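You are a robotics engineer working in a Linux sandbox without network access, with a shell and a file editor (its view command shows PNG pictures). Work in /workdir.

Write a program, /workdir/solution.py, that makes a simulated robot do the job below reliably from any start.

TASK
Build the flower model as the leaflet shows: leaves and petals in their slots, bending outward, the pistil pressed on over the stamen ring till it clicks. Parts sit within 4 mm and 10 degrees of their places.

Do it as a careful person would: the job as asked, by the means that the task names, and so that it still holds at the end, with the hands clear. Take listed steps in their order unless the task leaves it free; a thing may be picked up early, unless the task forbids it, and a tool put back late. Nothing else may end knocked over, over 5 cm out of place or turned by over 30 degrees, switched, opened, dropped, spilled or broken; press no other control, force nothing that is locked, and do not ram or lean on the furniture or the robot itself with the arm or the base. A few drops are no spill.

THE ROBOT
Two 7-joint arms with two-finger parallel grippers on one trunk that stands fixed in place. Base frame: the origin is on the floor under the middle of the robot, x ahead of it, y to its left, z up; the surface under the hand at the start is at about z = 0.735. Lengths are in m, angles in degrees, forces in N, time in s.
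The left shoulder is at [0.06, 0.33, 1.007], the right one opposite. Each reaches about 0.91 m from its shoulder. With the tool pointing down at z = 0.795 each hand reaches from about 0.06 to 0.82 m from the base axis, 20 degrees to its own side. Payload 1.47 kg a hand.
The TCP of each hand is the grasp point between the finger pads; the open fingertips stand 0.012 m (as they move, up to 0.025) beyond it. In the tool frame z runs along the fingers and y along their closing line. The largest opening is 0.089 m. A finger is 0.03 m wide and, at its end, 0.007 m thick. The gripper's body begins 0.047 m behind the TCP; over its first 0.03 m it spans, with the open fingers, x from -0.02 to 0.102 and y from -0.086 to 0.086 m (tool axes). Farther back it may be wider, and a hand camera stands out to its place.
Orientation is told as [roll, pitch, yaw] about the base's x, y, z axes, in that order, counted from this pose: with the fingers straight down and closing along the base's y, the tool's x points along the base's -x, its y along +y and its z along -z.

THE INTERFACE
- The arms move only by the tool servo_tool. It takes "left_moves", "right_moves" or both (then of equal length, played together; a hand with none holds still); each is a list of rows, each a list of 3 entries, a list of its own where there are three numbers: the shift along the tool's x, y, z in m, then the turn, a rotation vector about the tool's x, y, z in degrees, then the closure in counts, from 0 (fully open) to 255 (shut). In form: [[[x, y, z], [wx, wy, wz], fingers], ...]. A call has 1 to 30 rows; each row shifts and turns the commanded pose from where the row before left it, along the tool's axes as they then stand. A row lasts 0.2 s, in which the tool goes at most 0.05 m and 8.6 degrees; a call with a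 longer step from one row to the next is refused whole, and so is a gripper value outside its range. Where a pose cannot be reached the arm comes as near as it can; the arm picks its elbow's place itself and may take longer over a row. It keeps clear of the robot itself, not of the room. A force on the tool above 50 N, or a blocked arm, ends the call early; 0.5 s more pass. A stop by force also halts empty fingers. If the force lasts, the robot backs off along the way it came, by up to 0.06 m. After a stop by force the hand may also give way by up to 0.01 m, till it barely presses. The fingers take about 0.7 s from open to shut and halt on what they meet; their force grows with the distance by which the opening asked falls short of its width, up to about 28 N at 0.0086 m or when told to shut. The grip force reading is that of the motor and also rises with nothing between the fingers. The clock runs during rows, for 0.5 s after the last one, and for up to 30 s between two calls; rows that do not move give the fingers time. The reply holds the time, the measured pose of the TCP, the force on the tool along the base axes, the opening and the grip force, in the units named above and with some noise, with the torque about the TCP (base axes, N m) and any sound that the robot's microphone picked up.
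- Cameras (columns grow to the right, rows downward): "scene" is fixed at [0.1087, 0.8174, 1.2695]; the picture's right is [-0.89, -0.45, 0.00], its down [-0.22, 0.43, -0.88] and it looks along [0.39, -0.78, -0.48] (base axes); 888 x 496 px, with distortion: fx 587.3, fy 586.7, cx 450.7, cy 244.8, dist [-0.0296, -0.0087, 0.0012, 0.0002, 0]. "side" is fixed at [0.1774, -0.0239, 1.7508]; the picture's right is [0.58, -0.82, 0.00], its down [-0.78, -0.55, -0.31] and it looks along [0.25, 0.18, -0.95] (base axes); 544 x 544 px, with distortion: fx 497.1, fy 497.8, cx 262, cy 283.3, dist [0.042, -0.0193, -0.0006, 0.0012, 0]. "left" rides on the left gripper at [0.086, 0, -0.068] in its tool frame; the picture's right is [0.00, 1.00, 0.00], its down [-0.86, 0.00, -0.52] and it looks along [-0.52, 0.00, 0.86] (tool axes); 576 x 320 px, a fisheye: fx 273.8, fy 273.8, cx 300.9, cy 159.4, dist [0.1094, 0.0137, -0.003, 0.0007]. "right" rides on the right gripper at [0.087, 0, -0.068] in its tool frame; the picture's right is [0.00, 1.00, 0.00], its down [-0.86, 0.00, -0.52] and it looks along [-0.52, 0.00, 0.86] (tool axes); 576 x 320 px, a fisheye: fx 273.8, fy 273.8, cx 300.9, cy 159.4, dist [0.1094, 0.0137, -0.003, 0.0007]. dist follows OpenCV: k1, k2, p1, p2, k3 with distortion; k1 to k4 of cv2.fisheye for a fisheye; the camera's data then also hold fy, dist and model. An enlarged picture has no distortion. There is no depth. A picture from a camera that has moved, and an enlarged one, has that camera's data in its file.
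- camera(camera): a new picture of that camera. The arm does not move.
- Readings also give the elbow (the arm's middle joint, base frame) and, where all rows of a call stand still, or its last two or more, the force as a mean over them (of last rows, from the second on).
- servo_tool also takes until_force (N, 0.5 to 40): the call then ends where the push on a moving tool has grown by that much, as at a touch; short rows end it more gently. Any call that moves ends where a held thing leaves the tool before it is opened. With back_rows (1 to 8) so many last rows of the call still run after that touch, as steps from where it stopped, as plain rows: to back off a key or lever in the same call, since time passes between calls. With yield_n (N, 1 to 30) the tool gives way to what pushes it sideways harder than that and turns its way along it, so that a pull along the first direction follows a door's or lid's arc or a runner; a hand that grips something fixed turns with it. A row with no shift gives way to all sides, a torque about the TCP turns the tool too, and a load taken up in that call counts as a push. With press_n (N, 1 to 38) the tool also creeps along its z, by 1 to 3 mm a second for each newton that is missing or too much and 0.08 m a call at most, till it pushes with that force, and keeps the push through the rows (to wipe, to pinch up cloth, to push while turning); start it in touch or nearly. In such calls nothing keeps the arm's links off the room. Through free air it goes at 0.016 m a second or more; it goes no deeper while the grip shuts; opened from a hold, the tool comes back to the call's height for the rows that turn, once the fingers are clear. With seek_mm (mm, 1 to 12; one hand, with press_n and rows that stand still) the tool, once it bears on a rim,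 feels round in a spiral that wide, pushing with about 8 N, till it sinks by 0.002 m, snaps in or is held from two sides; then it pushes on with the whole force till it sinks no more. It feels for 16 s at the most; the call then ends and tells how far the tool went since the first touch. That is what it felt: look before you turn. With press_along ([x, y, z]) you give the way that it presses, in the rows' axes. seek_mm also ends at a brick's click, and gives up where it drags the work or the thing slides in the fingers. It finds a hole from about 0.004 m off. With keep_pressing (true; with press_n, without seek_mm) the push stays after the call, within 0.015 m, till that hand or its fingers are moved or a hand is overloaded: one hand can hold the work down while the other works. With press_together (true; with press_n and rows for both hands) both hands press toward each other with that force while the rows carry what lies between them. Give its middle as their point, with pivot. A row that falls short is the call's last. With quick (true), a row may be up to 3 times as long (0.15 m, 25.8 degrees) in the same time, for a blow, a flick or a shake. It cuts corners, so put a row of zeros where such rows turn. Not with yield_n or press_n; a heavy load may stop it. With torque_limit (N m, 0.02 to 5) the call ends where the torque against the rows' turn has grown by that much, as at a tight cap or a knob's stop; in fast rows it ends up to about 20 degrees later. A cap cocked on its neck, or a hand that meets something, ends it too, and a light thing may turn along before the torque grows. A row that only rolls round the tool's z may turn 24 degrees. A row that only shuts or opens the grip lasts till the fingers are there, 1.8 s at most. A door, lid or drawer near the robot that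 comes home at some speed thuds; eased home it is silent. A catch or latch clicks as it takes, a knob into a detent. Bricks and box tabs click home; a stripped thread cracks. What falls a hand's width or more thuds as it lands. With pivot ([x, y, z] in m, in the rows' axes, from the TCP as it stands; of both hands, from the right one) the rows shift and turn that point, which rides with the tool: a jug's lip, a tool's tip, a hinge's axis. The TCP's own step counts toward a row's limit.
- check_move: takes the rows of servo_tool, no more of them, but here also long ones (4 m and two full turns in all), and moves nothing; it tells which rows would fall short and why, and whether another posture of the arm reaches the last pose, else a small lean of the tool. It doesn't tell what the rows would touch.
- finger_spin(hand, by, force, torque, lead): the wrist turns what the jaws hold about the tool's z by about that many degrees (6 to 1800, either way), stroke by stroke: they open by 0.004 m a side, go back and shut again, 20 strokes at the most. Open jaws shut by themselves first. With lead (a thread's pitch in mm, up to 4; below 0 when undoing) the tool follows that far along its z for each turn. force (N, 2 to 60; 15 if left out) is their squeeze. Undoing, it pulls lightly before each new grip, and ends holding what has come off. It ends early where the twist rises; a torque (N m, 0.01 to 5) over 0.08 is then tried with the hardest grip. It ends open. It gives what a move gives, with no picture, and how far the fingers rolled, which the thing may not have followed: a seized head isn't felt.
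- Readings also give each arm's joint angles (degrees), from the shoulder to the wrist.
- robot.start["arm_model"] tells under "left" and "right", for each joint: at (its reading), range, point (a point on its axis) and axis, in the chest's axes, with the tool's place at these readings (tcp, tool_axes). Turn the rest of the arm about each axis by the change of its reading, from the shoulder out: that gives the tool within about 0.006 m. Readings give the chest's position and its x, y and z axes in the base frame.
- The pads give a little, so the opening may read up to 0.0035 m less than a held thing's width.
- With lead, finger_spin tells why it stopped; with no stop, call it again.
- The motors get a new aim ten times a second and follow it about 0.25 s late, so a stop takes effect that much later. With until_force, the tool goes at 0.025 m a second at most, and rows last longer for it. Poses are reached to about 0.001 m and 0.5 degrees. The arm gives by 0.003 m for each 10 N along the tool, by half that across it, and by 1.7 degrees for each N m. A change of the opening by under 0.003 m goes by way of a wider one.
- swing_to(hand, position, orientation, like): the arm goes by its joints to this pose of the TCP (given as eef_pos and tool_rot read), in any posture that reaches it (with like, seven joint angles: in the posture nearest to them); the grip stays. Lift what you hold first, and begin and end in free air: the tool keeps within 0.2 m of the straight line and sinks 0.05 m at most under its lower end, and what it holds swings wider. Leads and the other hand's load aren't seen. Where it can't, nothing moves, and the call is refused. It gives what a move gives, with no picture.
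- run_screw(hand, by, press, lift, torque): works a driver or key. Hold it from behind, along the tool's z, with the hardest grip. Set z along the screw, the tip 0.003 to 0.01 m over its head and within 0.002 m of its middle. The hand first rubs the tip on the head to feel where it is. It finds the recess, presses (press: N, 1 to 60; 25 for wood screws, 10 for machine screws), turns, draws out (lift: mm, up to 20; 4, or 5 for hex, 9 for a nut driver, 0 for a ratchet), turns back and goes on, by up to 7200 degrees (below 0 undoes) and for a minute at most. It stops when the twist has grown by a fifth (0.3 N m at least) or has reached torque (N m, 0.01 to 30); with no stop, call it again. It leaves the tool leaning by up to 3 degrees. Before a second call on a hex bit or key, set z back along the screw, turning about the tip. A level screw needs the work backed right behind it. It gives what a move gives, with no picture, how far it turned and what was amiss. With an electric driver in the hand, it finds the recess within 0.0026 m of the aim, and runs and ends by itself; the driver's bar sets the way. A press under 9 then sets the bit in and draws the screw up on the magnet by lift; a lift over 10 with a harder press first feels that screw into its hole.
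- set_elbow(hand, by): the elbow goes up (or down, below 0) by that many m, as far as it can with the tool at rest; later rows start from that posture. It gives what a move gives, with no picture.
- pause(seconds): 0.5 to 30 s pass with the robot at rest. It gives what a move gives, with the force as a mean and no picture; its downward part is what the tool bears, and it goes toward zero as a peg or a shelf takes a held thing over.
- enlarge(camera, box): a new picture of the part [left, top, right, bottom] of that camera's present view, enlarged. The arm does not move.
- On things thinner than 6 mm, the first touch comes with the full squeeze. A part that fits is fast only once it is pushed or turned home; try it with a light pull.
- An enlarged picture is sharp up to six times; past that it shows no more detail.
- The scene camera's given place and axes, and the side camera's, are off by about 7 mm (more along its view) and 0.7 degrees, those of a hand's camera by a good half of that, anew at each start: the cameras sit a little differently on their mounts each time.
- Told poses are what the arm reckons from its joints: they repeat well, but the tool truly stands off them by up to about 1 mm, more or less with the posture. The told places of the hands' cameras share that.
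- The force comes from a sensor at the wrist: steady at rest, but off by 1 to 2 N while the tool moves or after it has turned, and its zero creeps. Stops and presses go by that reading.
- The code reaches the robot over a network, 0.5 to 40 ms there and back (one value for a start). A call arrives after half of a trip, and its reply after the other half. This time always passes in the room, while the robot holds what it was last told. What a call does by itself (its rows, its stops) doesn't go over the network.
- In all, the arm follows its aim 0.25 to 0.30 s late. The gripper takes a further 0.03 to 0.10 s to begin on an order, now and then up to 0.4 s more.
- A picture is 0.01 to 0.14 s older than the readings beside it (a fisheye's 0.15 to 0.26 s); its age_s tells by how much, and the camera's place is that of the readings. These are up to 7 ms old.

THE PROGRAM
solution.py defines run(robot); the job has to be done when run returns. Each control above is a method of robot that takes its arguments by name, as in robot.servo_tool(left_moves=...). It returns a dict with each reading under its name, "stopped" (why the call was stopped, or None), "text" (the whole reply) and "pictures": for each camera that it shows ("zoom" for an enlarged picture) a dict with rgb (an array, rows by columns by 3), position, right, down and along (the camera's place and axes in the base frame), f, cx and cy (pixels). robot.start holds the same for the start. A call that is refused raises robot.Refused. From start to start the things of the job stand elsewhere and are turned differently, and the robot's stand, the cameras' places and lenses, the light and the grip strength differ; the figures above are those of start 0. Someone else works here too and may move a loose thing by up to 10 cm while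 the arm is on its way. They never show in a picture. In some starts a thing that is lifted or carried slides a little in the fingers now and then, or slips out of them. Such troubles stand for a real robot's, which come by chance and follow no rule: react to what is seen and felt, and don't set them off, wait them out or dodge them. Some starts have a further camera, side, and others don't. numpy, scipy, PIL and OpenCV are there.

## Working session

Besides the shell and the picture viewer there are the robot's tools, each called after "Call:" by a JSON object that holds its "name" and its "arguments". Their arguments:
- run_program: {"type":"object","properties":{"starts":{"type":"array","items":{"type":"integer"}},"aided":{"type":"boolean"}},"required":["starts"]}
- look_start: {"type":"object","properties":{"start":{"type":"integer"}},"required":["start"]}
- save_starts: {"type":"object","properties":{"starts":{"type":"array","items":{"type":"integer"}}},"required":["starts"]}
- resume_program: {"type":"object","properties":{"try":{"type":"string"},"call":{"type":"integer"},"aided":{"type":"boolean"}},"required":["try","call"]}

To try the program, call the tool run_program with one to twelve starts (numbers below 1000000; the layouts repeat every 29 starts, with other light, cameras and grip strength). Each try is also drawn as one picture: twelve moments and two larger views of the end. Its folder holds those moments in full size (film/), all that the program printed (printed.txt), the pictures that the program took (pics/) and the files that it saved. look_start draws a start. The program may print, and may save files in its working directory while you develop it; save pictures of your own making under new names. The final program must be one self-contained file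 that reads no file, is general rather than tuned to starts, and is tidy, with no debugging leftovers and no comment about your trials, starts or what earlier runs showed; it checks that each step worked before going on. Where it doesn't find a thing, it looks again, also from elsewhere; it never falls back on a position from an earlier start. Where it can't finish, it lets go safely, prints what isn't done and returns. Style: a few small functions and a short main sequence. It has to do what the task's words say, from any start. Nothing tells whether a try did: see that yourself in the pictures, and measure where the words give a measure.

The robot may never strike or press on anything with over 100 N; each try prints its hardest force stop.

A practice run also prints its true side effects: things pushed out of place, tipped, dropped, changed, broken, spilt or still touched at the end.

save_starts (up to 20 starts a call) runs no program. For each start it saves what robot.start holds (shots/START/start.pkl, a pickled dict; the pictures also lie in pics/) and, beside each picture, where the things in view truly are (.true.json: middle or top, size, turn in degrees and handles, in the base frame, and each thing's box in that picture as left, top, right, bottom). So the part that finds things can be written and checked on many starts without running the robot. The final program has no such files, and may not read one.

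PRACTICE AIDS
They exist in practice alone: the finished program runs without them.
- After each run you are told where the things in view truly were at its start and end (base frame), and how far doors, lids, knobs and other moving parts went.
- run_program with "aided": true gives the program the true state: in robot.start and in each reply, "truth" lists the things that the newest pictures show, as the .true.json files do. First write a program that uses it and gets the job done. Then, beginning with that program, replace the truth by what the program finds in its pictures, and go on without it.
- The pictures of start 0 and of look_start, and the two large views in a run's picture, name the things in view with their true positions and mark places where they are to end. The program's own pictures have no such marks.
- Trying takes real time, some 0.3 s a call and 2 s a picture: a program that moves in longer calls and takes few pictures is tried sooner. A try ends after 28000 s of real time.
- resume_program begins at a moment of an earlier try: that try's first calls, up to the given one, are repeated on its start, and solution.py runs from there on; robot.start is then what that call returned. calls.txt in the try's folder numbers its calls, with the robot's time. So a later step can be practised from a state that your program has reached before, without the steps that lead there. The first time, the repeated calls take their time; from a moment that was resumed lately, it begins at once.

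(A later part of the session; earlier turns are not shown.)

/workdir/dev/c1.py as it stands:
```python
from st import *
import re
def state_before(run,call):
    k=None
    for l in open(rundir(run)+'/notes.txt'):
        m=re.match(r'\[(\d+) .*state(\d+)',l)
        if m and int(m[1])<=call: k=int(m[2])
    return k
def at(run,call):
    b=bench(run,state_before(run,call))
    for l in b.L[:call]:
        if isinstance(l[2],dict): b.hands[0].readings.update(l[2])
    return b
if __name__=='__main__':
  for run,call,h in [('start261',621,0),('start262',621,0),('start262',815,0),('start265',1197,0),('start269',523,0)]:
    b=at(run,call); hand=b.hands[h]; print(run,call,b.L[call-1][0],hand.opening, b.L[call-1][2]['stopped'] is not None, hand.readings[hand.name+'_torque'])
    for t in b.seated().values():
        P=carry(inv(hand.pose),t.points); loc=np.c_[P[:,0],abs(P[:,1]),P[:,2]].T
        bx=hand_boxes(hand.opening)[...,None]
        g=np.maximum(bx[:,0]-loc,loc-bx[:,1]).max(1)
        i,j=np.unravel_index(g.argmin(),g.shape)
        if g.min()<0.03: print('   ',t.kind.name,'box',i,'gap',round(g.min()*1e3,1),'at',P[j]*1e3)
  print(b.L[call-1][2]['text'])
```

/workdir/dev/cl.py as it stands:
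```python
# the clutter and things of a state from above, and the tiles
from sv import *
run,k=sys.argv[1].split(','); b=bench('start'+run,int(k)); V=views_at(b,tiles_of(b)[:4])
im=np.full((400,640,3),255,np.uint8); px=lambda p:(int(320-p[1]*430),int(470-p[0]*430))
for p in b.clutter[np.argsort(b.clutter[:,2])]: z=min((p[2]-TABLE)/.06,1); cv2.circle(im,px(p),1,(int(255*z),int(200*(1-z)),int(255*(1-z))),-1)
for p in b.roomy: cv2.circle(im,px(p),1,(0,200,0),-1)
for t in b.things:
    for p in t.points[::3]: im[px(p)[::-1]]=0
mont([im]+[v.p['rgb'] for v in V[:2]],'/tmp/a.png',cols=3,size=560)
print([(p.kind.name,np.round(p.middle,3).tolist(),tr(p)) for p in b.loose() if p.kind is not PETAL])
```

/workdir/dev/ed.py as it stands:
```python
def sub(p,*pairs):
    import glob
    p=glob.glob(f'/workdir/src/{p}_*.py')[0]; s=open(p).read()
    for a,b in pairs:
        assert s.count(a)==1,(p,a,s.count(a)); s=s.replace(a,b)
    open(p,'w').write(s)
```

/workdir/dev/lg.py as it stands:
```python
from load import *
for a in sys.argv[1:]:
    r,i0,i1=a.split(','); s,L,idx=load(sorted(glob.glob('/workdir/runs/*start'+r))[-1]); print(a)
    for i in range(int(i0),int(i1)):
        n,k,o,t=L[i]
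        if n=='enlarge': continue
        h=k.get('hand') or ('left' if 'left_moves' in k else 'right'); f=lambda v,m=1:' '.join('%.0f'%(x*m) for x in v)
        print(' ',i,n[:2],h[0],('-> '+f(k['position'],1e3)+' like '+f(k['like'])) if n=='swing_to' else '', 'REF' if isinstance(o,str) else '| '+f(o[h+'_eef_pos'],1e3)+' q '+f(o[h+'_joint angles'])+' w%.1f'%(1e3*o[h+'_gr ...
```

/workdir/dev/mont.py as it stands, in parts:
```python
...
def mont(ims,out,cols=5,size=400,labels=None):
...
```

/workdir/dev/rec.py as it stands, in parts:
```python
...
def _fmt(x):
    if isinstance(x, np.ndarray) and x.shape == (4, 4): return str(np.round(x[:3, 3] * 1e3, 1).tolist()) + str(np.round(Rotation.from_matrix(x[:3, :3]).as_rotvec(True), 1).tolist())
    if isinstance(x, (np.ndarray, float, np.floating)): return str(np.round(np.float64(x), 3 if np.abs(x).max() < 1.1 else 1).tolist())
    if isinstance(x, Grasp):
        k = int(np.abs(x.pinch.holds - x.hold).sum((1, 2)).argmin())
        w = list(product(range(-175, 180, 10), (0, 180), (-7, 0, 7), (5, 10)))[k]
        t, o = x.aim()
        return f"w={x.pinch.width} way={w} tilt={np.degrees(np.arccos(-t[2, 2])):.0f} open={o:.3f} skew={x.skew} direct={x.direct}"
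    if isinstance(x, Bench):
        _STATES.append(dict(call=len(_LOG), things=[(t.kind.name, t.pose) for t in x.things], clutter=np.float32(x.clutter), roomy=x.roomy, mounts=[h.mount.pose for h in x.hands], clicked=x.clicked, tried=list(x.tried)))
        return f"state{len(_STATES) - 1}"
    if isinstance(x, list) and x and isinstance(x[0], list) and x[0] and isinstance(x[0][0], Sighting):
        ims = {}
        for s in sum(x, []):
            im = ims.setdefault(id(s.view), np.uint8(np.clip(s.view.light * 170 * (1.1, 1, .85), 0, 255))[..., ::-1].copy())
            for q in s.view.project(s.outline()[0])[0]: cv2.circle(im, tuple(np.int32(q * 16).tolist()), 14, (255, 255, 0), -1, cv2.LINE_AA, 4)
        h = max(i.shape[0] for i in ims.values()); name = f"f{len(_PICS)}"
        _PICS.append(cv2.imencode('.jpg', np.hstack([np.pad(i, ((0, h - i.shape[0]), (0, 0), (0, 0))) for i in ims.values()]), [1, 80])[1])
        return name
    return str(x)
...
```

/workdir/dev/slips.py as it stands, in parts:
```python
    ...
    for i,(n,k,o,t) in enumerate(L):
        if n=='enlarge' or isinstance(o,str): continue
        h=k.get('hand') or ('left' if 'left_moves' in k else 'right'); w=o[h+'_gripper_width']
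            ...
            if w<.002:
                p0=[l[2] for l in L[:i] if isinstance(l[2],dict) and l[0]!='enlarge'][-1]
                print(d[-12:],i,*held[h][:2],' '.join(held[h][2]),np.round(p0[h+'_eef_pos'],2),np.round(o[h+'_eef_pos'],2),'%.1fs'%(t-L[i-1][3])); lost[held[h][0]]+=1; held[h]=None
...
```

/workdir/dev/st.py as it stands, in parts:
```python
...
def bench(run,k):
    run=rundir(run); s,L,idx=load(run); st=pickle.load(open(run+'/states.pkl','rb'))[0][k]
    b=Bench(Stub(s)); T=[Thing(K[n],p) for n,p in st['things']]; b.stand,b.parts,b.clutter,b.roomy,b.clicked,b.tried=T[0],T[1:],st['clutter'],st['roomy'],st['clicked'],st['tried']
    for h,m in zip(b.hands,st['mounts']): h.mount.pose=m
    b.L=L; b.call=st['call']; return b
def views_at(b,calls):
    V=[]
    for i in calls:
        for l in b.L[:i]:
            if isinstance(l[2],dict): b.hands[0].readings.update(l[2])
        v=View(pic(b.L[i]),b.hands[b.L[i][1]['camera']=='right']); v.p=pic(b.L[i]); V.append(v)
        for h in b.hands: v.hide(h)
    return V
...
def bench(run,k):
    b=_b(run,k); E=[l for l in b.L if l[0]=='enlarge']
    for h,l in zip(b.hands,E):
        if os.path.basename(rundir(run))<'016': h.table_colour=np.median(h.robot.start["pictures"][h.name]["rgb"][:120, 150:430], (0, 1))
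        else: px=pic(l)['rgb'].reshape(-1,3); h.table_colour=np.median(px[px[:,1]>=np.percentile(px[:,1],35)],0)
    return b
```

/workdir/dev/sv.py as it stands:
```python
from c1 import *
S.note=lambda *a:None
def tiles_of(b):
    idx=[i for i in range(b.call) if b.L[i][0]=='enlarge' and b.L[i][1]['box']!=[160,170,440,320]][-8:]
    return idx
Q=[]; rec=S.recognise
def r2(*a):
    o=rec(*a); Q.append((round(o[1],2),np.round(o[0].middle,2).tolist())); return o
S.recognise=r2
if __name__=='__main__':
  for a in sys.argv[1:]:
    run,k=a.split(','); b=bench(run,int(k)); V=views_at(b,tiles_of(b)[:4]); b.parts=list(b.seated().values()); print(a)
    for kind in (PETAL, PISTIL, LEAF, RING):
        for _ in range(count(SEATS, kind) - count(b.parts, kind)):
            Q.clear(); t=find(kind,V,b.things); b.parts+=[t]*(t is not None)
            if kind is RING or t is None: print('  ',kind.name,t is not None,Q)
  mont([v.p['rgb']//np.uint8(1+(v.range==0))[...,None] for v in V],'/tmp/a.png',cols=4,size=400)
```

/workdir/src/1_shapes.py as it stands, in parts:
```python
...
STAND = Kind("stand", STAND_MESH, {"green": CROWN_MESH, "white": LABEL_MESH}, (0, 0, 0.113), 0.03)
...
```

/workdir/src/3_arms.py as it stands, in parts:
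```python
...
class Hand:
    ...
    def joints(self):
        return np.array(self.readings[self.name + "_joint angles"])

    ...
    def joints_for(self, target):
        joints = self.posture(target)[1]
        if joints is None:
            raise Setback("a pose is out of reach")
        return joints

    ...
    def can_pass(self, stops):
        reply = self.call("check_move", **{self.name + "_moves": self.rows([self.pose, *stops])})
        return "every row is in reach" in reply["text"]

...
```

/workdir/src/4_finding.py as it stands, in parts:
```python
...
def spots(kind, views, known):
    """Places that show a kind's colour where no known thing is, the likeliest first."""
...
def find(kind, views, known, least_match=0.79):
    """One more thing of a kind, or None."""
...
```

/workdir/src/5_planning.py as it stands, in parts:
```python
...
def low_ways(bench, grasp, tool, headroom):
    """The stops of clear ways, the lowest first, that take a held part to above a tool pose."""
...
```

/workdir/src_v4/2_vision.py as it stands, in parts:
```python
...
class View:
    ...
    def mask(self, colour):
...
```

Call:
{"name": "run_program", "arguments": {"starts": [287,292,319,320,322,323,324,325,327,328,329,331]}}

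```text
start 287: the program ran to its end; ended at 1203 s after 682 calls; force stops 0; side effects: none; picture: runs/016_start287/film.png
truly, at the start (base frame, m): flower stand middle [0.581, -0.022, 0.802], turned -90.0 degrees; green leaf middle [0.604, 0.206, 0.748], turned 147.0 degrees; green leaf middle [0.69, 0.026, 0.74], turned 94.0 degrees; stamen ring middle [0.745, 0.203, 0.754], turned -89.0 degrees; pink petal middle [0.433, -0.255, 0.737], turned -66.0 degrees; pink petal middle [0.55, -0.158, 0.741], turned -77.0 degrees; pink petal middle [0.446, -0.023, 0.737], turned -119.0 degrees; pink petal middle [0.555, -0.393, 0.737], turned -176.0 degrees; pink petal middle [0.705, -0.17, 0.737], turned -56.0 degrees; pistil middle [0.749, 0.127, 0.768], turned -114.0 degrees; leaf board middle [0.597, 0.215, 0.747], turned -93.0 degrees; petal board middle [0.595, -0.25, 0.745], turned -90.0 degrees
truly, at the end (base frame, m): flower stand middle [0.473, 0.016, 0.802], turned 2.0 degrees; green leaf middle [0.402, 0.014, 0.793], turned -178.0 degrees; green leaf middle [0.545, 0.018, 0.793], turned 2.0 degrees; stamen ring middle [0.474, 0.016, 0.874], turned 93.0 degrees; pink petal middle [0.424, 0.031, 0.88], turned 164.0 degrees; pink petal middle [0.505, -0.024, 0.88], turned -52.0 degrees; pink petal middle [0.444, -0.026, 0.88], turned -124.0 degrees; pink petal middle [0.522, 0.034, 0.88], turned 20.0 degrees; pink petal middle [0.47, 0.068, 0.88], turned 92.0 degrees; pistil middle [0.473, 0.016, 0.892], turned 123.0 degrees; folded blue t-shirt middle [0.576, -0.567, 0.766], turned -89.0 degrees; folded green t-shirt middle [0.579, -0.563, 0.745], turned -91.0 degrees; petal board middle [0.594, -0.25, 0.745], turned -90.0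 degrees; leaf board middle [0.598, 0.219, 0.747], turned -93.0 degrees
Setback: no petal is in sight
The flower is built.

start 292: the program ran to its end; ended at 996 s after 566 calls; force stops 0; side effects: none; picture: runs/016_start292/film.png
truly, at the start (base frame, m): flower stand middle [0.64, -0.074, 0.802], turned 10.0 degrees; green leaf middle [0.753, -0.02, 0.74], turned 148.0 degrees; green leaf middle [0.635, 0.122, 0.742], turned -77.0 degrees; stamen ring middle [0.622, 0.187, 0.764], turned -108.0 degrees; pink petal middle [0.493, -0.119, 0.737], turned 105.0 degrees; pink petal middle [0.682, -0.38, 0.745], turned 58.0 degrees; pink petal middle [0.575, -0.314, 0.745], turned -108.0 degrees; pink petal middle [0.788, -0.112, 0.737], turned 65.0 degrees; pink petal middle [0.552, -0.213, 0.738], turned 6.0 degrees; pistil middle [0.754, 0.094, 0.768], turned 65.0 degrees; petal board middle [0.62, -0.317, 0.745], turned -112.0 degrees
truly, at the end (base frame, m): flower stand middle [0.472, 0.037, 0.802], turned 1.0 degrees; green leaf middle [0.544, 0.039, 0.793], turned 1.0 degrees; green leaf middle [0.401, 0.036, 0.793], turned -179.0 degrees; stamen ring middle [0.473, 0.038, 0.874], turned -89.0 degrees; pink petal middle [0.469, 0.089, 0.88], turned 91.0 degrees; pink petal middle [0.423, 0.053, 0.88], turned 163.0 degrees; pink petal middle [0.521, 0.056, 0.88], turned 19.0 degrees; pink petal middle [0.503, -0.004, 0.88], turned -53.0 degrees; pink petal middle [0.442, -0.004, 0.88], turned -125.0 degrees; pistil middle [0.472, 0.037, 0.892], turned 7.0 degrees; petal board middle [0.62, -0.317, 0.745], turned -112.0 degrees
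The flower is built.

start 319: the program ran to its end; ended at 951 s after 550 calls; force stops 0; side effects: none; picture: runs/016_start319/film.png
truly, at the start (base frame, m): flower stand middle [0.572, 0.096, 0.802], turned -83.0 degrees; green leaf middle [0.457, 0.226, 0.74], turned 153.0 degrees; green leaf middle [0.445, 0.41, 0.74], turned 172.0 degrees; stamen ring middle [0.698, 0.34, 0.764], turned 150.0 degrees; pink petal middle [0.436, -0.225, 0.737], turned -120.0 degrees; pink petal middle [0.674, -0.015, 0.737], turned 87.0 degrees; pink petal middle [0.402, 0.097, 0.737], turned -19.0 degrees; pink petal middle [0.571, -0.241, 0.745], turned 163.0 degrees; pink petal middle [0.744, 0.021, 0.737], turned 136.0 degrees; pistil middle [0.662, 0.198, 0.768], turned 10.0 degrees; petal board middle [0.596, -0.161, 0.745], turned -90.0 degrees; leaf board middle [0.666, 0.308, 0.747], turned -91.0 degrees
truly, at the end (base frame, m): flower stand middle [0.514, 0.017, 0.802], turned 0.0 degrees; green leaf middle [0.443, 0.017, 0.793], turned -180.0 degrees; green leaf middle [0.586, 0.017, 0.793], turned 0.0 degrees; stamen ring middle [0.514, 0.017, 0.874], turned -90.0 degrees; pink petal middle [0.484, -0.025, 0.88], turned -126.0 degrees; pink petal middle [0.545, -0.025, 0.88], turned -54.0 degrees; pink petal middle [0.465, 0.033, 0.88], turned 162.0 degrees; pink petal middle [0.513, 0.068, 0.88], turned 90.0 degrees; pink petal middle [0.563, 0.033, 0.88], turned 18.0 degrees; pistil middle [0.514, 0.017, 0.892], turned 64.0 degrees; folded blue t-shirt middle [0.575, -0.467, 0.766], turned -89.0 degrees; folded green t-shirt middle [0.578, -0.463, 0.745], turned -91.0 degrees; leaf board middle [0.666, 0.308, 0.747], turned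 -91.0 degrees
Setback: stopped in row 10 (right hand): the held thing left the tool
The flower is built.

start 320: the program ran to its end; ended at 1049 s after 581 calls; force stops 0; side effects: none; picture: runs/016_start320/film.png
truly, at the start (base frame, m): flower stand middle [0.47, -0.086, 0.802], turned 112.0 degrees; green leaf middle [0.697, 0.156, 0.744], turned 138.0 degrees; green leaf middle [0.469, 0.079, 0.744], turned -83.0 degrees; stamen ring middle [0.633, 0.242, 0.764], turned 82.0 degrees; pink petal middle [0.815, -0.313, 0.737], turned -43.0 degrees; pink petal middle [0.677, -0.163, 0.737], turned 76.0 degrees; pink petal middle [0.467, -0.331, 0.741], turned 76.0 degrees; pink petal middle [0.608, -0.243, 0.741], turned 142.0 degrees; pink petal middle [0.655, 0.019, 0.737], turned -166.0 degrees; pistil middle [0.591, -0.165, 0.768], turned -137.0 degrees; petal board middle [0.578, -0.321, 0.745], turned -86.0 degrees; leaf board middle [0.595, 0.18, 0.747], turned -90.0 degrees
truly, at the end (base frame, m): flower stand middle [0.494, -0.048, 0.802], turned 180.0 degrees; green leaf middle [0.422, -0.048, 0.793], turned 180.0 degrees; green leaf middle [0.566, -0.048, 0.793], turned 0.0 degrees; stamen ring middle [0.494, -0.047, 0.874], turned 90.0 degrees; pink petal middle [0.464, -0.006, 0.88], turned 126.0 degrees; pink petal middle [0.495, -0.099, 0.88], turned -90.0 degrees; pink petal middle [0.543, -0.064, 0.88], turned -18.0 degrees; pink petal middle [0.445, -0.064, 0.88], turned -162.0 degrees; pink petal middle [0.525, -0.007, 0.88], turned 54.0 degrees; pistil middle [0.494, -0.048, 0.892], turned -170.0 degrees; petal board middle [0.58, -0.321, 0.745], turned -86.0 degrees; folded blue t-shirt middle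 [0.576, -0.617, 0.766], turned -89.0 degrees; folded green t-shirt middle [0.579, -0.613, 0.745], turned -91.0 degrees
The flower is built.

start 322: the program ran to its end; ended at 858 s after 509 calls; force stops 0; side effects: none; picture: runs/016_start322/film.png
truly, at the start (base frame, m): flower stand middle [0.621, -0.025, 0.802], turned 154.0 degrees; green leaf middle [0.821, -0.103, 0.74], turned -46.0 degrees; green leaf middle [0.49, 0.291, 0.74], turned -35.0 degrees; stamen ring middle [0.565, 0.152, 0.756], turned -121.0 degrees; pink petal middle [0.539, -0.172, 0.737], turned 117.0 degrees; pink petal middle [0.776, -0.348, 0.745], turned -118.0 degrees; pink petal middle [0.818, 0.031, 0.737], turned 152.0 degrees; pink petal middle [0.62, -0.308, 0.745], turned 18.0 degrees; pink petal middle [0.681, -0.184, 0.737], turned -19.0 degrees; pistil middle [0.728, 0.244, 0.776], turned 103.0 degrees; leaf board middle [0.695, 0.18, 0.747], turned -90.0 degrees; petal board middle [0.686, -0.331, 0.745], turned -99.0 degrees
truly, at the end (base frame, m): flower stand middle [0.493, 0.017, 0.802], turned 179.0 degrees; green leaf middle [0.421, 0.018, 0.793], turned 179.0 degrees; green leaf middle [0.565, 0.015, 0.793], turned -1.0 degrees; stamen ring middle [0.493, 0.016, 0.874], turned -46.0 degrees; pink petal middle [0.542, -0.001, 0.88], turned -19.0 degrees; pink petal middle [0.444, 0.002, 0.88], turned -163.0 degrees; pink petal middle [0.493, -0.035, 0.88], turned -91.0 degrees; pink petal middle [0.525, 0.057, 0.88], turned 53.0 degrees; pink petal middle [0.465, 0.06, 0.88], turned 125.0 degrees; pistil middle [0.493, 0.017, 0.892], turned 33.0 degrees
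Setback: the stand has moved
The flower is built.

start 323: the program ran to its end; ended at 1345 s after 804 calls; force stops 0; side effects: none; picture: runs/016_start323/film.png
truly, at the start (base frame, m): flower stand middle [0.696, -0.061, 0.802], turned 88.0 degrees; green leaf middle [0.742, -0.212, 0.74], turned 107.0 degrees; green leaf middle [0.682, 0.087, 0.745], turned 76.0 degrees; stamen ring middle [0.491, 0.068, 0.756], turned 132.0 degrees; pink petal middle [0.836, -0.375, 0.737], turned -83.0 degrees; pink petal middle [0.461, -0.102, 0.737], turned -134.0 degrees; pink petal middle [0.645, -0.237, 0.741], turned -144.0 degrees; pink petal middle [0.661, -0.466, 0.737], turned -163.0 degrees; pink petal middle [0.573, -0.174, 0.737], turned 68.0 degrees; pistil middle [0.536, -0.006, 0.768], turned -59.0 degrees; leaf board middle [0.634, 0.147, 0.747], turned -73.0 degrees; petal board middle [0.645, -0.352, 0.745], turned -89.0 degrees
truly, at the end (base frame, m): flower stand middle [0.453, 0.057, 0.802], turned -1.0 degrees; green leaf middle [0.524, 0.055, 0.793], turned -1.0 degrees; green leaf middle [0.381, 0.057, 0.793], turned 179.0 degrees; stamen ring middle [0.453, 0.057, 0.874], turned -46.0 degrees; pink petal middle [0.482, 0.014, 0.88], turned -55.0 degrees; pink petal middle [0.453, 0.108, 0.88], turned 89.0 degrees; pink petal middle [0.501, 0.074, 0.88], turned 17.0 degrees; pink petal middle [0.421, 0.016, 0.88], turned -127.0 degrees; pink petal middle [0.404, 0.073, 0.88], turned 161.0 degrees; pistil middle [0.453, 0.057, 0.892], turned -12.0 degrees; petal board middle [0.645, -0.352, 0.745], turned -89.0 degrees
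Setback: the leaf does not go in
The flower is built.

start 324: the program ran to its end; ended at 1164 s after 669 calls; force stops 0; side effects: none; picture: runs/016_start324/film.png
truly, at the start (base frame, m): flower stand middle [0.681, 0.038, 0.802], turned 174.0 degrees; green leaf middle [0.55, -0.068, 0.74], turned -44.0 degrees; green leaf middle [0.717, 0.288, 0.741], turned 1.0 degrees; stamen ring middle [0.795, 0.187, 0.756], turned -68.0 degrees; pink petal middle [0.519, 0.138, 0.737], turned 137.0 degrees; pink petal middle [0.521, -0.275, 0.737], turned 102.0 degrees; pink petal middle [0.542, -0.154, 0.741], turned 139.0 degrees; pink petal middle [0.672, -0.299, 0.741], turned -94.0 degrees; pink petal middle [0.795, -0.075, 0.737], turned 163.0 degrees; pistil middle [0.648, 0.369, 0.768], turned 7.0 degrees; petal board middle [0.645, -0.2, 0.745], turned -90.0 degrees; leaf board middle [0.637, 0.282, 0.747], turned -90.0 degrees
truly, at the end (base frame, m): flower stand middle [0.475, -0.005, 0.802], turned 178.0 degrees; green leaf middle [0.546, -0.007, 0.793], turned -2.0 degrees; green leaf middle [0.403, -0.004, 0.793], turned 178.0 degrees; stamen ring middle [0.475, -0.005, 0.874], turned 88.0 degrees; pink petal middle [0.474, -0.057, 0.88], turned -92.0 degrees; pink petal middle [0.425, -0.02, 0.88], turned -164.0 degrees; pink petal middle [0.447, 0.038, 0.88], turned 124.0 degrees; pink petal middle [0.523, -0.024, 0.88], turned -20.0 degrees; pink petal middle [0.507, 0.035, 0.88], turned 52.0 degrees; pistil middle [0.475, -0.005, 0.892], turned 178.0 degrees; folded blue t-shirt middle [0.625, -0.517, 0.766], turned -89.0 degrees; folded green t-shirt middle [0.628, -0.513, 0.745], turned -91.0 degrees; leaf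 board middle [0.637, 0.282, 0.747], turned -90.0 degrees
Setback: stopped (left hand): the held thing left the tool
The flower is built.

start 325: the program ran to its end; ended at 1351 s after 849 calls; force stops 0; side effects: none; picture: runs/016_start325/film.png
truly, at the start (base frame, m): flower stand middle [0.671, 0.027, 0.802], turned -90.0 degrees; green leaf middle [0.496, 0.082, 0.74], turned -109.0 degrees; green leaf middle [0.575, 0.241, 0.74], turned 86.0 degrees; stamen ring middle [0.678, 0.371, 0.764], turned -52.0 degrees; pink petal middle [0.38, 0.166, 0.737], turned 62.0 degrees; pink petal middle [0.506, -0.224, 0.741], turned -133.0 degrees; pink petal middle [0.62, 0.139, 0.737], turned -51.0 degrees; pink petal middle [0.661, -0.225, 0.741], turned 121.0 degrees; pink petal middle [0.547, -0.113, 0.745], turned 23.0 degrees; pistil middle [0.509, 0.015, 0.768], turned -22.0 degrees; leaf board middle [0.604, 0.342, 0.747], turned -99.0 degrees; petal board middle [0.595, -0.15, 0.745], turned -90.0 degrees
truly, at the end (base frame, m): flower stand middle [0.411, -0.028, 0.802], turned -180.0 degrees; green leaf middle [0.483, -0.028, 0.793], turned 0.0 degrees; green leaf middle [0.339, -0.028, 0.793], turned -180.0 degrees; stamen ring middle [0.411, -0.028, 0.874], turned -45.0 degrees; pink petal middle [0.413, -0.079, 0.88], turned -90.0 degrees; pink petal middle [0.442, 0.014, 0.88], turned 54.0 degrees; pink petal middle [0.362, -0.043, 0.88], turned -162.0 degrees; pink petal middle [0.46, -0.044, 0.88], turned -18.0 degrees; pink petal middle [0.382, 0.015, 0.88], turned 126.0 degrees; pistil middle [0.411, -0.028, 0.892], turned 92.0 degrees; folded blue t-shirt middle [0.575, -0.467, 0.766], turned -89.0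 degrees; folded green t-shirt middle [0.578, -0.463, 0.745], turned -91.0 degrees; leaf board middle [0.604, 0.342, 0.747], turned -99.0 degrees
Setback: swing_to was refused: it found no way there; nothing moved
Setback: the leaf does not go in
Setback: the leaf does not go in
The flower is built.

start 327: the program ran to its end; ended at 1082 s after 638 calls; force stops 0; side effects: none; picture: runs/016_start327/film.png
truly, at the start (base frame, m): flower stand middle [0.444, 0.005, 0.802], turned 90.0 degrees; green leaf middle [0.463, -0.12, 0.74], turned 119.0 degrees; green leaf middle [0.701, 0.247, 0.74], turned -108.0 degrees; stamen ring middle [0.676, 0.054, 0.756], turned -46.0 degrees; pink petal middle [0.602, 0.04, 0.737], turned -12.0 degrees; pink petal middle [0.62, -0.174, 0.737], turned -160.0 degrees; pink petal middle [0.679, -0.097, 0.737], turned -59.0 degrees; pink petal middle [0.691, -0.393, 0.741], turned -74.0 degrees; pink petal middle [0.752, -0.171, 0.737], turned -153.0 degrees; pistil middle [0.755, -0.032, 0.768], turned -85.0 degrees; leaf board middle [0.6, 0.185, 0.747], turned -86.0 degrees; petal board middle [0.609, -0.322, 0.745], turned -89.0 degrees
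truly, at the end (base frame, m): flower stand middle [0.433, 0.034, 0.802], turned 2.0 degrees; green leaf middle [0.505, 0.036, 0.793], turned 2.0 degrees; green leaf middle [0.361, 0.032, 0.793], turned -178.0 degrees; stamen ring middle [0.433, 0.034, 0.874], turned -44.0 degrees; pink petal middle [0.482, 0.051, 0.88], turned 20.0 degrees; pink petal middle [0.402, -0.007, 0.88], turned -124.0 degrees; pink petal middle [0.384, 0.049, 0.88], turned 164.0 degrees; pink petal middle [0.465, -0.007, 0.88], turned -52.0 degrees; pink petal middle [0.432, 0.086, 0.88], turned 92.0 degrees; pistil middle [0.433, 0.034, 0.892], turned -121.0 degrees; petal board middle [0.609, -0.322, 0.745], turned -89.0 degrees; folded blue t-shirt middle [0.576, -0.617, 0.766], turned -89.0 degrees
Setback: the leaf does not go in
Setback: the fingers missed the leaf
The flower is built.

start 328: the program ran to its end; ended at 1611 s after 860 calls; force stops 0; side effects: none; picture: runs/016_start328/film.png
truly, at the start (base frame, m): flower stand middle [0.667, 0.113, 0.802], turned 64.0 degrees; green leaf middle [0.529, 0.255, 0.74], turned -53.0 degrees; green leaf middle [0.696, 0.245, 0.74], turned -176.0 degrees; stamen ring middle [0.624, 0.381, 0.764], turned -100.0 degrees; pink petal middle [0.856, -0.02, 0.737], turned 37.0 degrees; pink petal middle [0.542, -0.161, 0.745], turned 170.0 degrees; pink petal middle [0.507, 0.097, 0.737], turned -138.0 degrees; pink petal middle [0.393, 0.004, 0.737], turned 138.0 degrees; pink petal middle [0.634, -0.184, 0.741], turned 147.0 degrees; pistil middle [0.602, 0.237, 0.768], turned 10.0 degrees; petal board middle [0.587, -0.098, 0.745], turned -86.0 degrees; folded blue t-shirt middle [0.575, -0.417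, 0.766], turned -89.0 degrees; folded green t-shirt middle [0.578, -0.413, 0.745], turned -91.0 degrees
truly, at the end (base frame, m): flower stand middle [0.411, 0.035, 0.802], turned 1.0 degrees; green leaf middle [0.483, 0.036, 0.793], turned 1.0 degrees; green leaf middle [0.339, 0.034, 0.793], turned -179.0 degrees; stamen ring middle [0.411, 0.035, 0.874], turned 1.0 degrees; pink petal middle [0.46, 0.053, 0.88], turned 19.0 degrees; pink petal middle [0.362, 0.051, 0.88], turned 163.0 degrees; pink petal middle [0.442, -0.006, 0.88], turned -53.0 degrees; pink petal middle [0.381, -0.007, 0.88], turned -125.0 degrees; pink petal middle [0.409, 0.087, 0.88], turned 91.0 degrees; pistil middle [0.411, 0.035, 0.892], turned -118.0 degrees; folded blue t-shirt middle [0.575, -0.417, 0.766], turned -89.0 degrees; folded green t-shirt middle [0.578, -0.413, 0.745], turned -91.0 degrees; leaf board middle [0.588, 0.409, 0.747], turned -81.0 degrees
Setback: the stand is not where it seemed to be
Setback: the stand is not where it seemed to be
Setback: stopped (left hand): the held thing left the tool
Setback: no room for the stand
Setback: the petal sits badly in the fingers
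Setback: stopped in row 11 (left hand): the held thing left the tool
The flower is built.

start 329: the program ran to its end; ended at 1131 s after 691 calls; force stops 0; side effects: none; picture: runs/016_start329/film.png
truly, at the start (base frame, m): flower stand middle [0.627, -0.066, 0.802], turned -25.0 degrees; green leaf middle [0.795, 0.063, 0.74], turned -2.0 degrees; green leaf middle [0.575, 0.233, 0.745], turned 178.0 degrees; stamen ring middle [0.779, 0.139, 0.756], turned 50.0 degrees; pink petal middle [0.679, -0.199, 0.737], turned 49.0 degrees; pink petal middle [0.757, -0.159, 0.737], turned 123.0 degrees; pink petal middle [0.693, -0.31, 0.745], turned 117.0 degrees; pink petal middle [0.555, -0.321, 0.741], turned 14.0 degrees; pink petal middle [0.743, -0.484, 0.737], turned -98.0 degrees; pistil middle [0.537, -0.212, 0.768], turned -147.0 degrees; leaf board middle [0.633, 0.132, 0.747], turned -94.0 degrees
truly, at the end (base frame, m): flower stand middle [0.471, -0.007, 0.802], turned -1.0 degrees; green leaf middle [0.399, -0.005, 0.793], turned 179.0 degrees; green leaf middle [0.542, -0.009, 0.793], turned -1.0 degrees; stamen ring middle [0.471, -0.007, 0.874], turned -46.0 degrees; pink petal middle [0.471, 0.045, 0.88], turned 89.0 degrees; pink petal middle [0.422, 0.011, 0.88], turned 161.0 degrees; pink petal middle [0.52, 0.008, 0.88], turned 17.0 degrees; pink petal middle [0.5, -0.049, 0.88], turned -55.0 degrees; pink petal middle [0.439, -0.048, 0.88], turned -127.0 degrees; pistil middle [0.471, -0.007, 0.892], turned -175.0 degrees; petal board middle [0.648, -0.349, 0.745], turned -90.0 degrees
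Setback: the leaf does not go in
The flower is built.

start 331: the program ran to its end; ended at 912 s after 524 calls; force stops 0; side effects: none; picture: runs/016_start331/film.png
truly, at the start (base frame, m): flower stand middle [0.656, -0.03, 0.802], turned -82.0 degrees; green leaf middle [0.513, 0.225, 0.744], turned -171.0 degrees; green leaf middle [0.587, 0.171, 0.742], turned 92.0 degrees; stamen ring middle [0.563, 0.333, 0.756], turned 159.0 degrees; pink petal middle [0.707, -0.334, 0.745], turned -158.0 degrees; pink petal middle [0.644, -0.187, 0.745], turned 100.0 degrees; pink petal middle [0.763, 0.056, 0.737], turned -147.0 degrees; pink petal middle [0.721, -0.241, 0.745], turned 178.0 degrees; pink petal middle [0.48, -0.014, 0.737], turned -168.0 degrees; pistil middle [0.68, 0.092, 0.768], turned 14.0 degrees; leaf board middle [0.645, 0.23, 0.747], turned -90.0 degrees; petal board middle [0.662, -0.264, 0.745], turned -89.0 degrees
truly, at the end (base frame, m): flower stand middle [0.472, -0.006, 0.802], turned 1.0 degrees; green leaf middle [0.401, -0.007, 0.793], turned -179.0 degrees; green leaf middle [0.544, -0.005, 0.793], turned 1.0 degrees; stamen ring middle [0.472, -0.006, 0.874], turned 136.0 degrees; pink petal middle [0.472, 0.046, 0.88], turned 91.0 degrees; pink petal middle [0.503, -0.047, 0.88], turned -53.0 degrees; pink petal middle [0.441, -0.047, 0.88], turned -125.0 degrees; pink petal middle [0.521, 0.011, 0.88], turned 19.0 degrees; pink petal middle [0.423, 0.01, 0.88], turned 163.0 degrees; pistil middle [0.472, -0.006, 0.892], turned 53.0 degrees; folded blue t-shirt middle [0.626, -0.567, 0.766], turned -89.0 degrees
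The flower is built.
```

```bash
cd /workdir && cp -r src src_v5 && python dev/sm.py '016_start32[3579]' | grep -i 'start\|leaf'; python dev/sm.py '016_start328' | head -12;  python dev/sm.py '016_*' | grep -c SWING; python dev/sm.py '016_*' | wc -l; python dev/sm.py '016_*' | grep 'SWING\|stand has'; cd dev; OMP_NUM_THREADS=1 python slips.py '016_*'
```

```text
016_start323 
 122 R leaf w007 (135,0,0,10) t32 lay 
 155 L leaf w007 (45,0,0,5) t62 D s0 195.8 186.6 176.2 168.1 158.2 150.4 lay SWING R !leaf does not go in 
 253 L leaf w007 (35,0,0,5) t67 D s0 -0.271 
 297 L leaf w007 (115,0,0,5) t15 lay SWING R 
 337 L leaf w007 (35,0,0,5) t66 D SWING s1 -0.17 
016_start325 
 83 L leaf w007 (-55,180,0,5) t45 D s0 44.0 33.7 28.5 27.4 26.6 25.8 lay SWING RRRR !y there; nothing moved 
 184 R leaf w037 (-85,0,0,10) t21 lay 
 217 L leaf w037 (-5,180,0,10) t61 D SWING s0 0.382 
 262 L leaf w007 (105,0,0,10) t9 lay THUD 
 299 L leaf w007 (45,0,0,5) t58 D s1 100.4 105.2 105.3 105.7 105.1 105.4 lay !leaf does not go in 
 395 L leaf w007 (35,0,0,5) t65 D s1 118.9 104.3 103.8 103.9 104.0 104.4 lay !leaf does not go in 
 492 L leaf w007 (55,180,0,5) t45 D SWING s1 -0.122 
016_start327 
 49 L leaf w007 (95,0,0,10) t12 lay 
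 82 L leaf w007 (35,0,0,5) t62 D s0 147.2 136.7 132.9 130.3 127.3 124.0 lay !leaf does not go in 
 179 L leaf w007 (55,180,0,5) t45 D SWING s0 0.209 
 225 L leaf w037 (-65,0,-7,5) t3 sk0 !fingers missed leaf 
 253 L leaf w007 (-115,180,0,10) t13 lay 
 286 L leaf w007 (-55,180,0,5) t48 D s1 -0.897 
016_start329 
 49 L leaf w007 (45,0,0,5) t62 D s0 194.0 171.7 146.5 117.7 103.7 103.5 lay !leaf does not go in 
 147 L leaf w007 (35,0,0,5) t65 D SWING R s0 -0.04 
 194 L leaf w007 (135,0,0,10) t34 lay SWING RR 
 235 L leaf w007 (35,0,0,5) t64 D SWING s1 -0.304 
016_start328 ! where it seemed to be ! where it seemed to be 
 53 L petal w051 (-65,0,0,10) t1 lay SWING THUD !: held thing left tool !no room for stand 
 101 L petal w014 (115,180,0,10) t6 lay THUD 
 138 L petal w051 (-65,0,0,10) t0 lay SWING RR 
 180 L stand w008 (5,180,0,10) t5 
 210 L leaf w007 (55,0,0,5) t52 D s0 -0.361 
 254 L leaf w007 (55,0,0,5) t47 D s1 -0.55 
 298 L stame w044 (-5,180,0,10) t5 D s2 0.012 
 342 L pisti w019 (-5,0,0,10) t4 D SWING s3 -1.3 
 391 L petal w051 (-35,180,0,10) t31 D SWING s6 -1.03 
 439 R petal w051 (-35,0,-7,10) t24 D s4 -0.805 
 482 R petal w051 (-95,180,-7,5) t29 lay 
45
191
 19 L petal w051 (-65,0,0,10) t1 lay SWING 
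 199 L leaf w007 (-55,180,0,5) t50 D SWING s1 -0.435 
 246 L stame w044 (-115,0,-7,10) t38 lay SWING 
 327 L pisti w019 (15,180,0,10) t14 D SWING s3 -2.4 
 420 L petal w051 (-45,0,7,10) t20 D SWING s6 -0.951 
 49 L leaf w037 (-75,0,7,10) t9 lay SWING 
 86 L leaf w037 (-5,180,0,10) t60 D SWING s1 0.467 
 167 L leaf w007 (35,0,0,5) t66 D SWING R s0 0.176 
 398 L petal w051 (-55,0,7,5) t19 D SWING s6 -0.892 
 49 L leaf w007 (35,0,0,5) t67 D SWING R s0 -0.273 
 142 L stame w044 (5,180,0,10) t4 D SWING s2 -1.075 
 19 R stand w008 (5,0,0,10) t5 !stand has moved 
 294 L petal w051 (-35,0,7,5) t31 D SWING R s4 -1.4 
 54 L stame w044 (5,0,0,10) t4 lay SWING 
 155 L leaf w007 (45,0,0,5) t62 D s0 195.8 186.6 176.2 168.1 158.2 150.4 lay SWING R !leaf does not go in 
 297 L leaf w007 (115,0,0,5) t15 lay SWING R 
 337 L leaf w007 (35,0,0,5) t66 D SWING s1 -0.17 
 427 L pisti w019 (15,180,0,10) t15 D SWING s3 -0.976 
 599 L petal w051 (-35,180,-7,5) t31 D SWING s6 -0.852 
 757 L petal w051 (-45,0,7,10) t20 D SWING s7 -0.759
 126 L leaf w037 (-75,0,0,10) t6 lay SWING THUD 
 199 L leaf w037 (-5,180,0,10) t60 D SWING s0 0.323 
 246 L stame w044 (25,0,0,10) t25 D SWING R s2 -0.656 
 296 L pisti w019 (-5,0,0,10) t4 D SWING THUD !: held thing left tool 
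 329 L pisti w019 (5,0,0,10) t4 D SWING s3 -1.9 
 422 L petal w051 (-45,0,7,10) t21 D SWING s4 -0.861 
 83 L leaf w007 (-55,180,0,5) t45 D s0 44.0 33.7 28.5 27.4 26.6 25.8 lay SWING RRRR !y there; nothing moved 
 217 L leaf w037 (-5,180,0,10) t61 D SWING s0 0.382 
 492 L leaf w007 (55,180,0,5) t45 D SWING s1 -0.122 
 626 L petal w051 (-35,180,0,10) t31 D SWING s4 -1.017 
 806 L petal w051 (-55,0,7,5) t11 D SWING s8 -0.253
 179 L leaf w007 (55,180,0,5) t45 D SWING s0 0.209 
 53 L petal w051 (-65,0,0,10) t1 lay SWING THUD !: held thing left tool !no room for stand 
 138 L petal w051 (-65,0,0,10) t0 lay SWING RR 
 342 L pisti w019 (-5,0,0,10) t4 D SWING s3 -1.3 
 391 L petal w051 (-35,180,0,10) t31 D SWING s6 -1.03 
 561 L petal w051 (-45,180,-7,10) t20 D SWING s5 -0.614 
 776 L petal w014 (175,180,7,10) t64 sk20 lay SWING 
 814 L petal w051 (-45,0,7,10) t19 D SWING s7 -0.955
 147 L leaf w007 (35,0,0,5) t65 D SWING R s0 -0.04 
 194 L leaf w007 (135,0,0,10) t34 lay SWING RR 
 235 L leaf w007 (35,0,0,5) t64 D SWING s1 -0.304 
 281 L stame w044 (-25,0,0,10) t25 D SWING s2 -0.589 
 19 L petal w051 (-65,0,0,10) t1 lay SWING 
 163 L leaf w007 (45,0,0,5) t65 D SWING R s1 -0.331 
 299 L petal w051 (-35,180,0,10) t31 D SWING s5 -0.291 Traceback (most recent call last):
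  File "/workdir/dev/slips.py", line 12, in <module>
    h=k.get('hand') or ('left' if 'left_moves' in k else 'right'); w=o[h+'_gripper_width']
                                                                     ~^^^^^^^^^^^^^^^^^^^^
KeyError: 'left_gripper_width'
```

```bash
cd /workdir/dev && python - <<'E'
from ed import sub
sub(5,("roll = hand.joints_for(tool)[6] - hand.joints[6]","roll = hand.side * (hand.joints - hand.joints_for(tool))[6]"))
sub(7,("stops = next(filter(hand.can_pass, low_ways(bench, grasp, tool, headroom)), None)","stops = next((way for way in low_ways(bench, grasp, tool, headroom) if hand.can_pass([*way, tool])), None)"))
E
sed -i "s/if n=='enlarge' or isinstance/if n in('enlarge','check_move') or isinstance/; s/l\[0\]!='enlarge'\]/l[0] not in('enlarge','check_move')]/" slips.py; sed -i "s/if n=='enlarge': continue/if n in('enlarge','check_move'): continue/" lg.py;  OMP_NUM_THREADS=1 python slips.py '016_*' | cut -c1-200; python lg.py 323,170,180 | tail -3; cd ..; awk -F'[][ ]' '$2<=101' runs/016_start328/notes.txt | grep -v riders | cut -c1-150;  grep -B3 'stand has moved' runs/016_start322/notes.txt | cut -c1-160; grep -B1 'no petal is in' runs/016_start287/notes.txt | cut -c1-160;  grep -A20 'no petal is in' runs/016_start287/notes.txt | grep survey | cut -c1-160
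```

```text
016_start319 367 ('petal', '0.051') (-45, 0, 7, 10) 50.7 50.7 50.7 0.0 [ 0.37 -0.13  0.93] [ 0.41 -0.06  0.99] 2.4s
016_start324 143 ('leaf', '0.037') (-75, 0, 0, 10) 36.8 36.8 36.8 36.8 S36.8 0.0 [0.43 0.29 1.04] [0.43 0.29 0.89] 7.0s
016_start324 312 ('pistil', '0.019') (-5, 0, 0, 10) 18.9 18.9 18.9 18.9 S0.0 [0.65 0.37 1.04] [0.61 0.2  1.04] 2.2s
016_start328 69 ('petal', '0.051') (-65, 0, 0, 10) 51.2 51.2 51.2 51.2 S0.0 [0.49 0.09 1.05] [0.47 0.16 1.05] 2.1s
016_start328 723 ('petal', '0.014') (175, 180, 7, 10) 14.1 0.0 [0.46 0.28 0.76] [0.46 0.28 0.81] 2.7s
{('petal', '0.051'): (2, 85), ('stand', '0.008'): (0, 12), ('leaf', '0.007'): (0, 37), ('stamen', '0.044'): (0, 14), ('pistil', '0.019'): (1, 15), ('leaf', '0.037'): (1, 9), ('leaf', '0.014'): (0, 1),
  173 se l  | 525 70 1045 q -22 113 145 88 -71 112 -175 w7.5 F 0 1 -0
  176 se l  | 524 71 1029 q -21 117 147 91 -74 113 -175 w7.5 F 0 0 -0
  177 se l  | 523 71 1025 q -22 118 146 92 -73 112 -175 w7.5 F 0 0 -0
[19 45.0] stand [0.754, 0.038, 0.734] 90.4 0.086
[19 45.0] SETBACK the stand is not where it seemed to be
[36 71.6] stand [0.834, 0.077, 0.734] -53.5 0.123
[36 71.6] SETBACK the stand is not where it seemed to be
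[53 87.7] stand [0.666, 0.113, 0.735] 64.3 0.969
[53 87.7] survey [('petal', [507, 98, 739]), ('petal', [392, 6, 739]), ('petal', [542, -160, 745]), ('petal', [634, -183, 743]), ('petal', [856, -19, 
[53 87.7] site [0.515, 0.078, 0.735] ['petal']
[53 87.7] take left petal [0.507, 0.098, 0.739] w=0.051 way=(-65, 0, 0, 10) tilt=1 open=0.065 skew=None direct=False
[58 117.2] follow [('petal', [505.1, 97.6, 738.5], ['53/53', '49/50'])] f0
[58 117.2]    shift [-1.6, -0.8, -0.4] 0.732
[61 124.6]    width 0.051 [-0.7, 0.7, 2.8]
[62 127.5] lay down [0.428, 0.225, 0.764]
[63 127.5]    >> left hand would fall short: row 3 (row 3: joint 7 at its end (1 is at the shoulder); short by 0.076 m and 110.0 degrees; another post
[64 127.5]    >> left hand would fall short: row 3 (row 3: joint 7 at its end (1 is at the shoulder); short by 0.075 m and 108.0 degrees; another post
[65 127.5]    >> left hand would fall short: row 3 (row 3: joint 7 at its end (1 is at the shoulder); short by 0.073 m and 106.0 degrees; another post
[66 127.5]    >> left hand would fall short: row 3 (row 3: joint 7 at its end (1 is at the shoulder); short by 0.071 m and 104.0 degrees; another post
[67 127.5]    >> left hand would fall short: row 3 (row 3: joint 7 at its end (1 is at the shoulder); short by 0.07 m and 102.0 degrees; another postu
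[67 127.5]    convey None
[70 135.1]    >> heard: thud
[70 135.1]    >> stopped (left hand): the held thing left the tool; the commanded pose is now the measured one
[70 135.1] SETBACK stopped (left hand): the held thing left the tool
[86 149.7] stand [0.666, 0.114, 0.735] 64.3 0.996
[86 149.7] survey [('petal', [509, 127, 755]), ('petal', [541, -159, 746]), ('petal', [634, -182, 743]), ('petal', [390, 8, 741]), ('pistil', [601, 23
[86 149.7] SETBACK no room for the stand
[101 168.2] stand [0.666, 0.113, 0.735] 64.2 0.982
[101 168.2] survey [('petal', [392, 6, 739]), ('petal', [508, 126, 754]), ('petal', [541, -160, 746]), ('petal', [634, -183, 743]), ('petal', [855, -1
[101 168.2] site [0.557, 0.078, 0.735] ['petal']
[101 168.2] take left petal [0.508, 0.126, 0.754] w=0.014 way=(115, 180, 0, 10) tilt=6 open=0.041 skew=None direct=False
[19 15.6] take right stand [0.62, -0.024, 0.802] w=0.008 way=(5, 0, 0, 10) tilt=5 open=0.030 skew=None direct=False
[24 28.2] follow [('stand', [612.2, -22.6, 801.7], ['93/93', '39/39', '70/70', '0/0'])] f0
[24 28.2]    shift [-8.3, 1.7, 0.1] 0.176
[24 28.2] SETBACK the stand has moved
[544 962.0] survey [] seated [0, 1, 2, 3, 4, 5, 6] state13
[544 962.0] SETBACK no petal is in sight
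[559 985.9] survey [('petal', [551, -159, 744]), ('petal', [647, -67, 739])] seated [0, 1, 2, 3, 4, 5, 6] state14
```

```bash
cd /workdir/dev && cat > s328.py <<'E'
from sv import *
b=bench('start328',0); idx=[i for i in range(b.call) if b.L[i][0]=='enlarge' and b.L[i][1]['box']!=[160,170,440,320]]
V=views_at(b,idx[2:6]); t=find(STAND,V,[],.55); print([(float(q),p[:2]) for q,p in Q]); print([np.round(s[:2],2).tolist() for _,s in zip(range(20),spots(STAND,V,[]))])
b=bench('start328',1); W=views_at(b,tiles_of(b)[:4])
def m(v):
    im=v.p['rgb']//3
    for c,k in(('wood',(120,90,40)),('blue',(0,0,255)),('paper',(255,255,255)),('green',(0,255,0))): im[v.mask(c)]=k
    return im
mont([V[0].p['rgb'],m(V[0]),m(V[1]),m(W[2])],'/tmp/a.png',cols=4,size=400); print([h.table_colour for h in b.hands],len(b.roomy))
E
OMP_NUM_THREADS=1 python s328.py
```

```text
[(0.96, [0.67, 0.11])]
[[0.67, 0.12], [0.65, 0.13], [0.68, 0.13], [0.65, 0.1], [0.68, 0.1], [0.67, 0.16], [0.71, 0.12], [0.62, 0.12], [0.51, 0.22], [0.51, 0.19], [0.79, 0.09], [0.52, -0.25], [0.79, 0.16], [0.67, 0.06], [0.51, 0.25], [0.55, -0.25], [0.58, 0.22], [0.66, 0.21], [0.51, -0.27], [0.79, 0.05]]
[array([169., 151., 126.]), array([158., 140., 114.])] 503
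```

View /tmp/a.png

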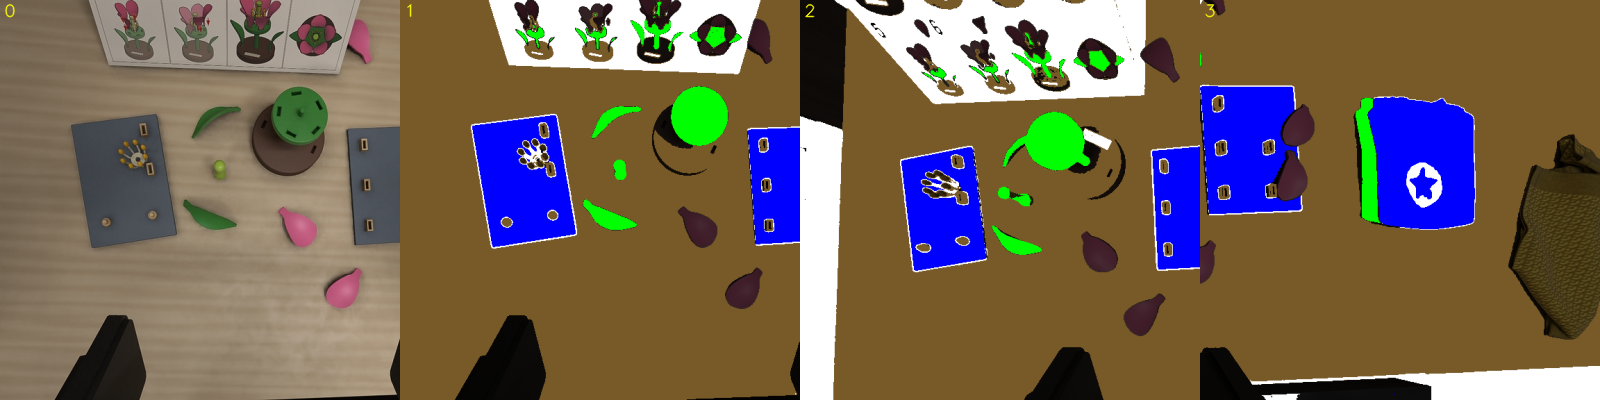

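```bash
cd /workdir/dev && sed -i "s/mont(\[im\]+.*/mont([im]+[v.p['rgb'] for v in V],'\/tmp\/a.png',cols=5,size=340)/" cl.py && OMP_NUM_THREADS=1 python cl.py 328,1 >/dev/null
```

```text
(no output)
```

View /tmp/a.png

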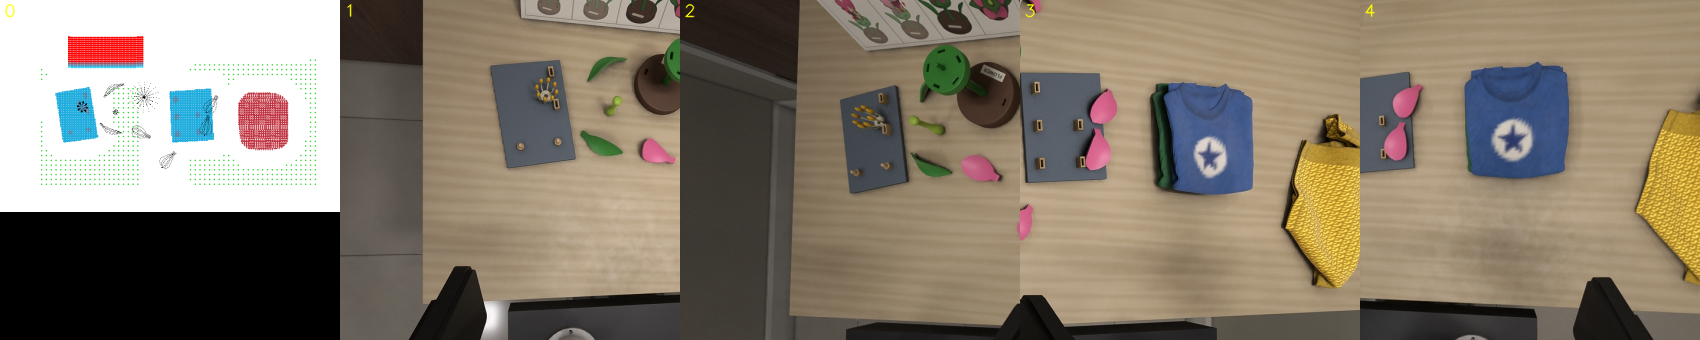

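```bash
cd /workdir/dev && OMP_NUM_THREADS=1 python sv.py start287,13 | sed 's/np.float64//g' | head -2
```

```text
start287,13
   petal False [((0.66), [0.55, -0.16, 0.73]), ((0.62), [0.65, -0.07, 0.73]), ((0.63), [0.55, -0.16, 0.73]), ((0.64), [0.65, -0.07, 0.73]), ((0.41), [0.56, -0.16, 0.76]), ((0.61), [0.65, -0.07, 0.73]), ((0.46), [0.64, -0.05, 0.75]), ((0.66), [0.64, -0.07, 0.76])]
```

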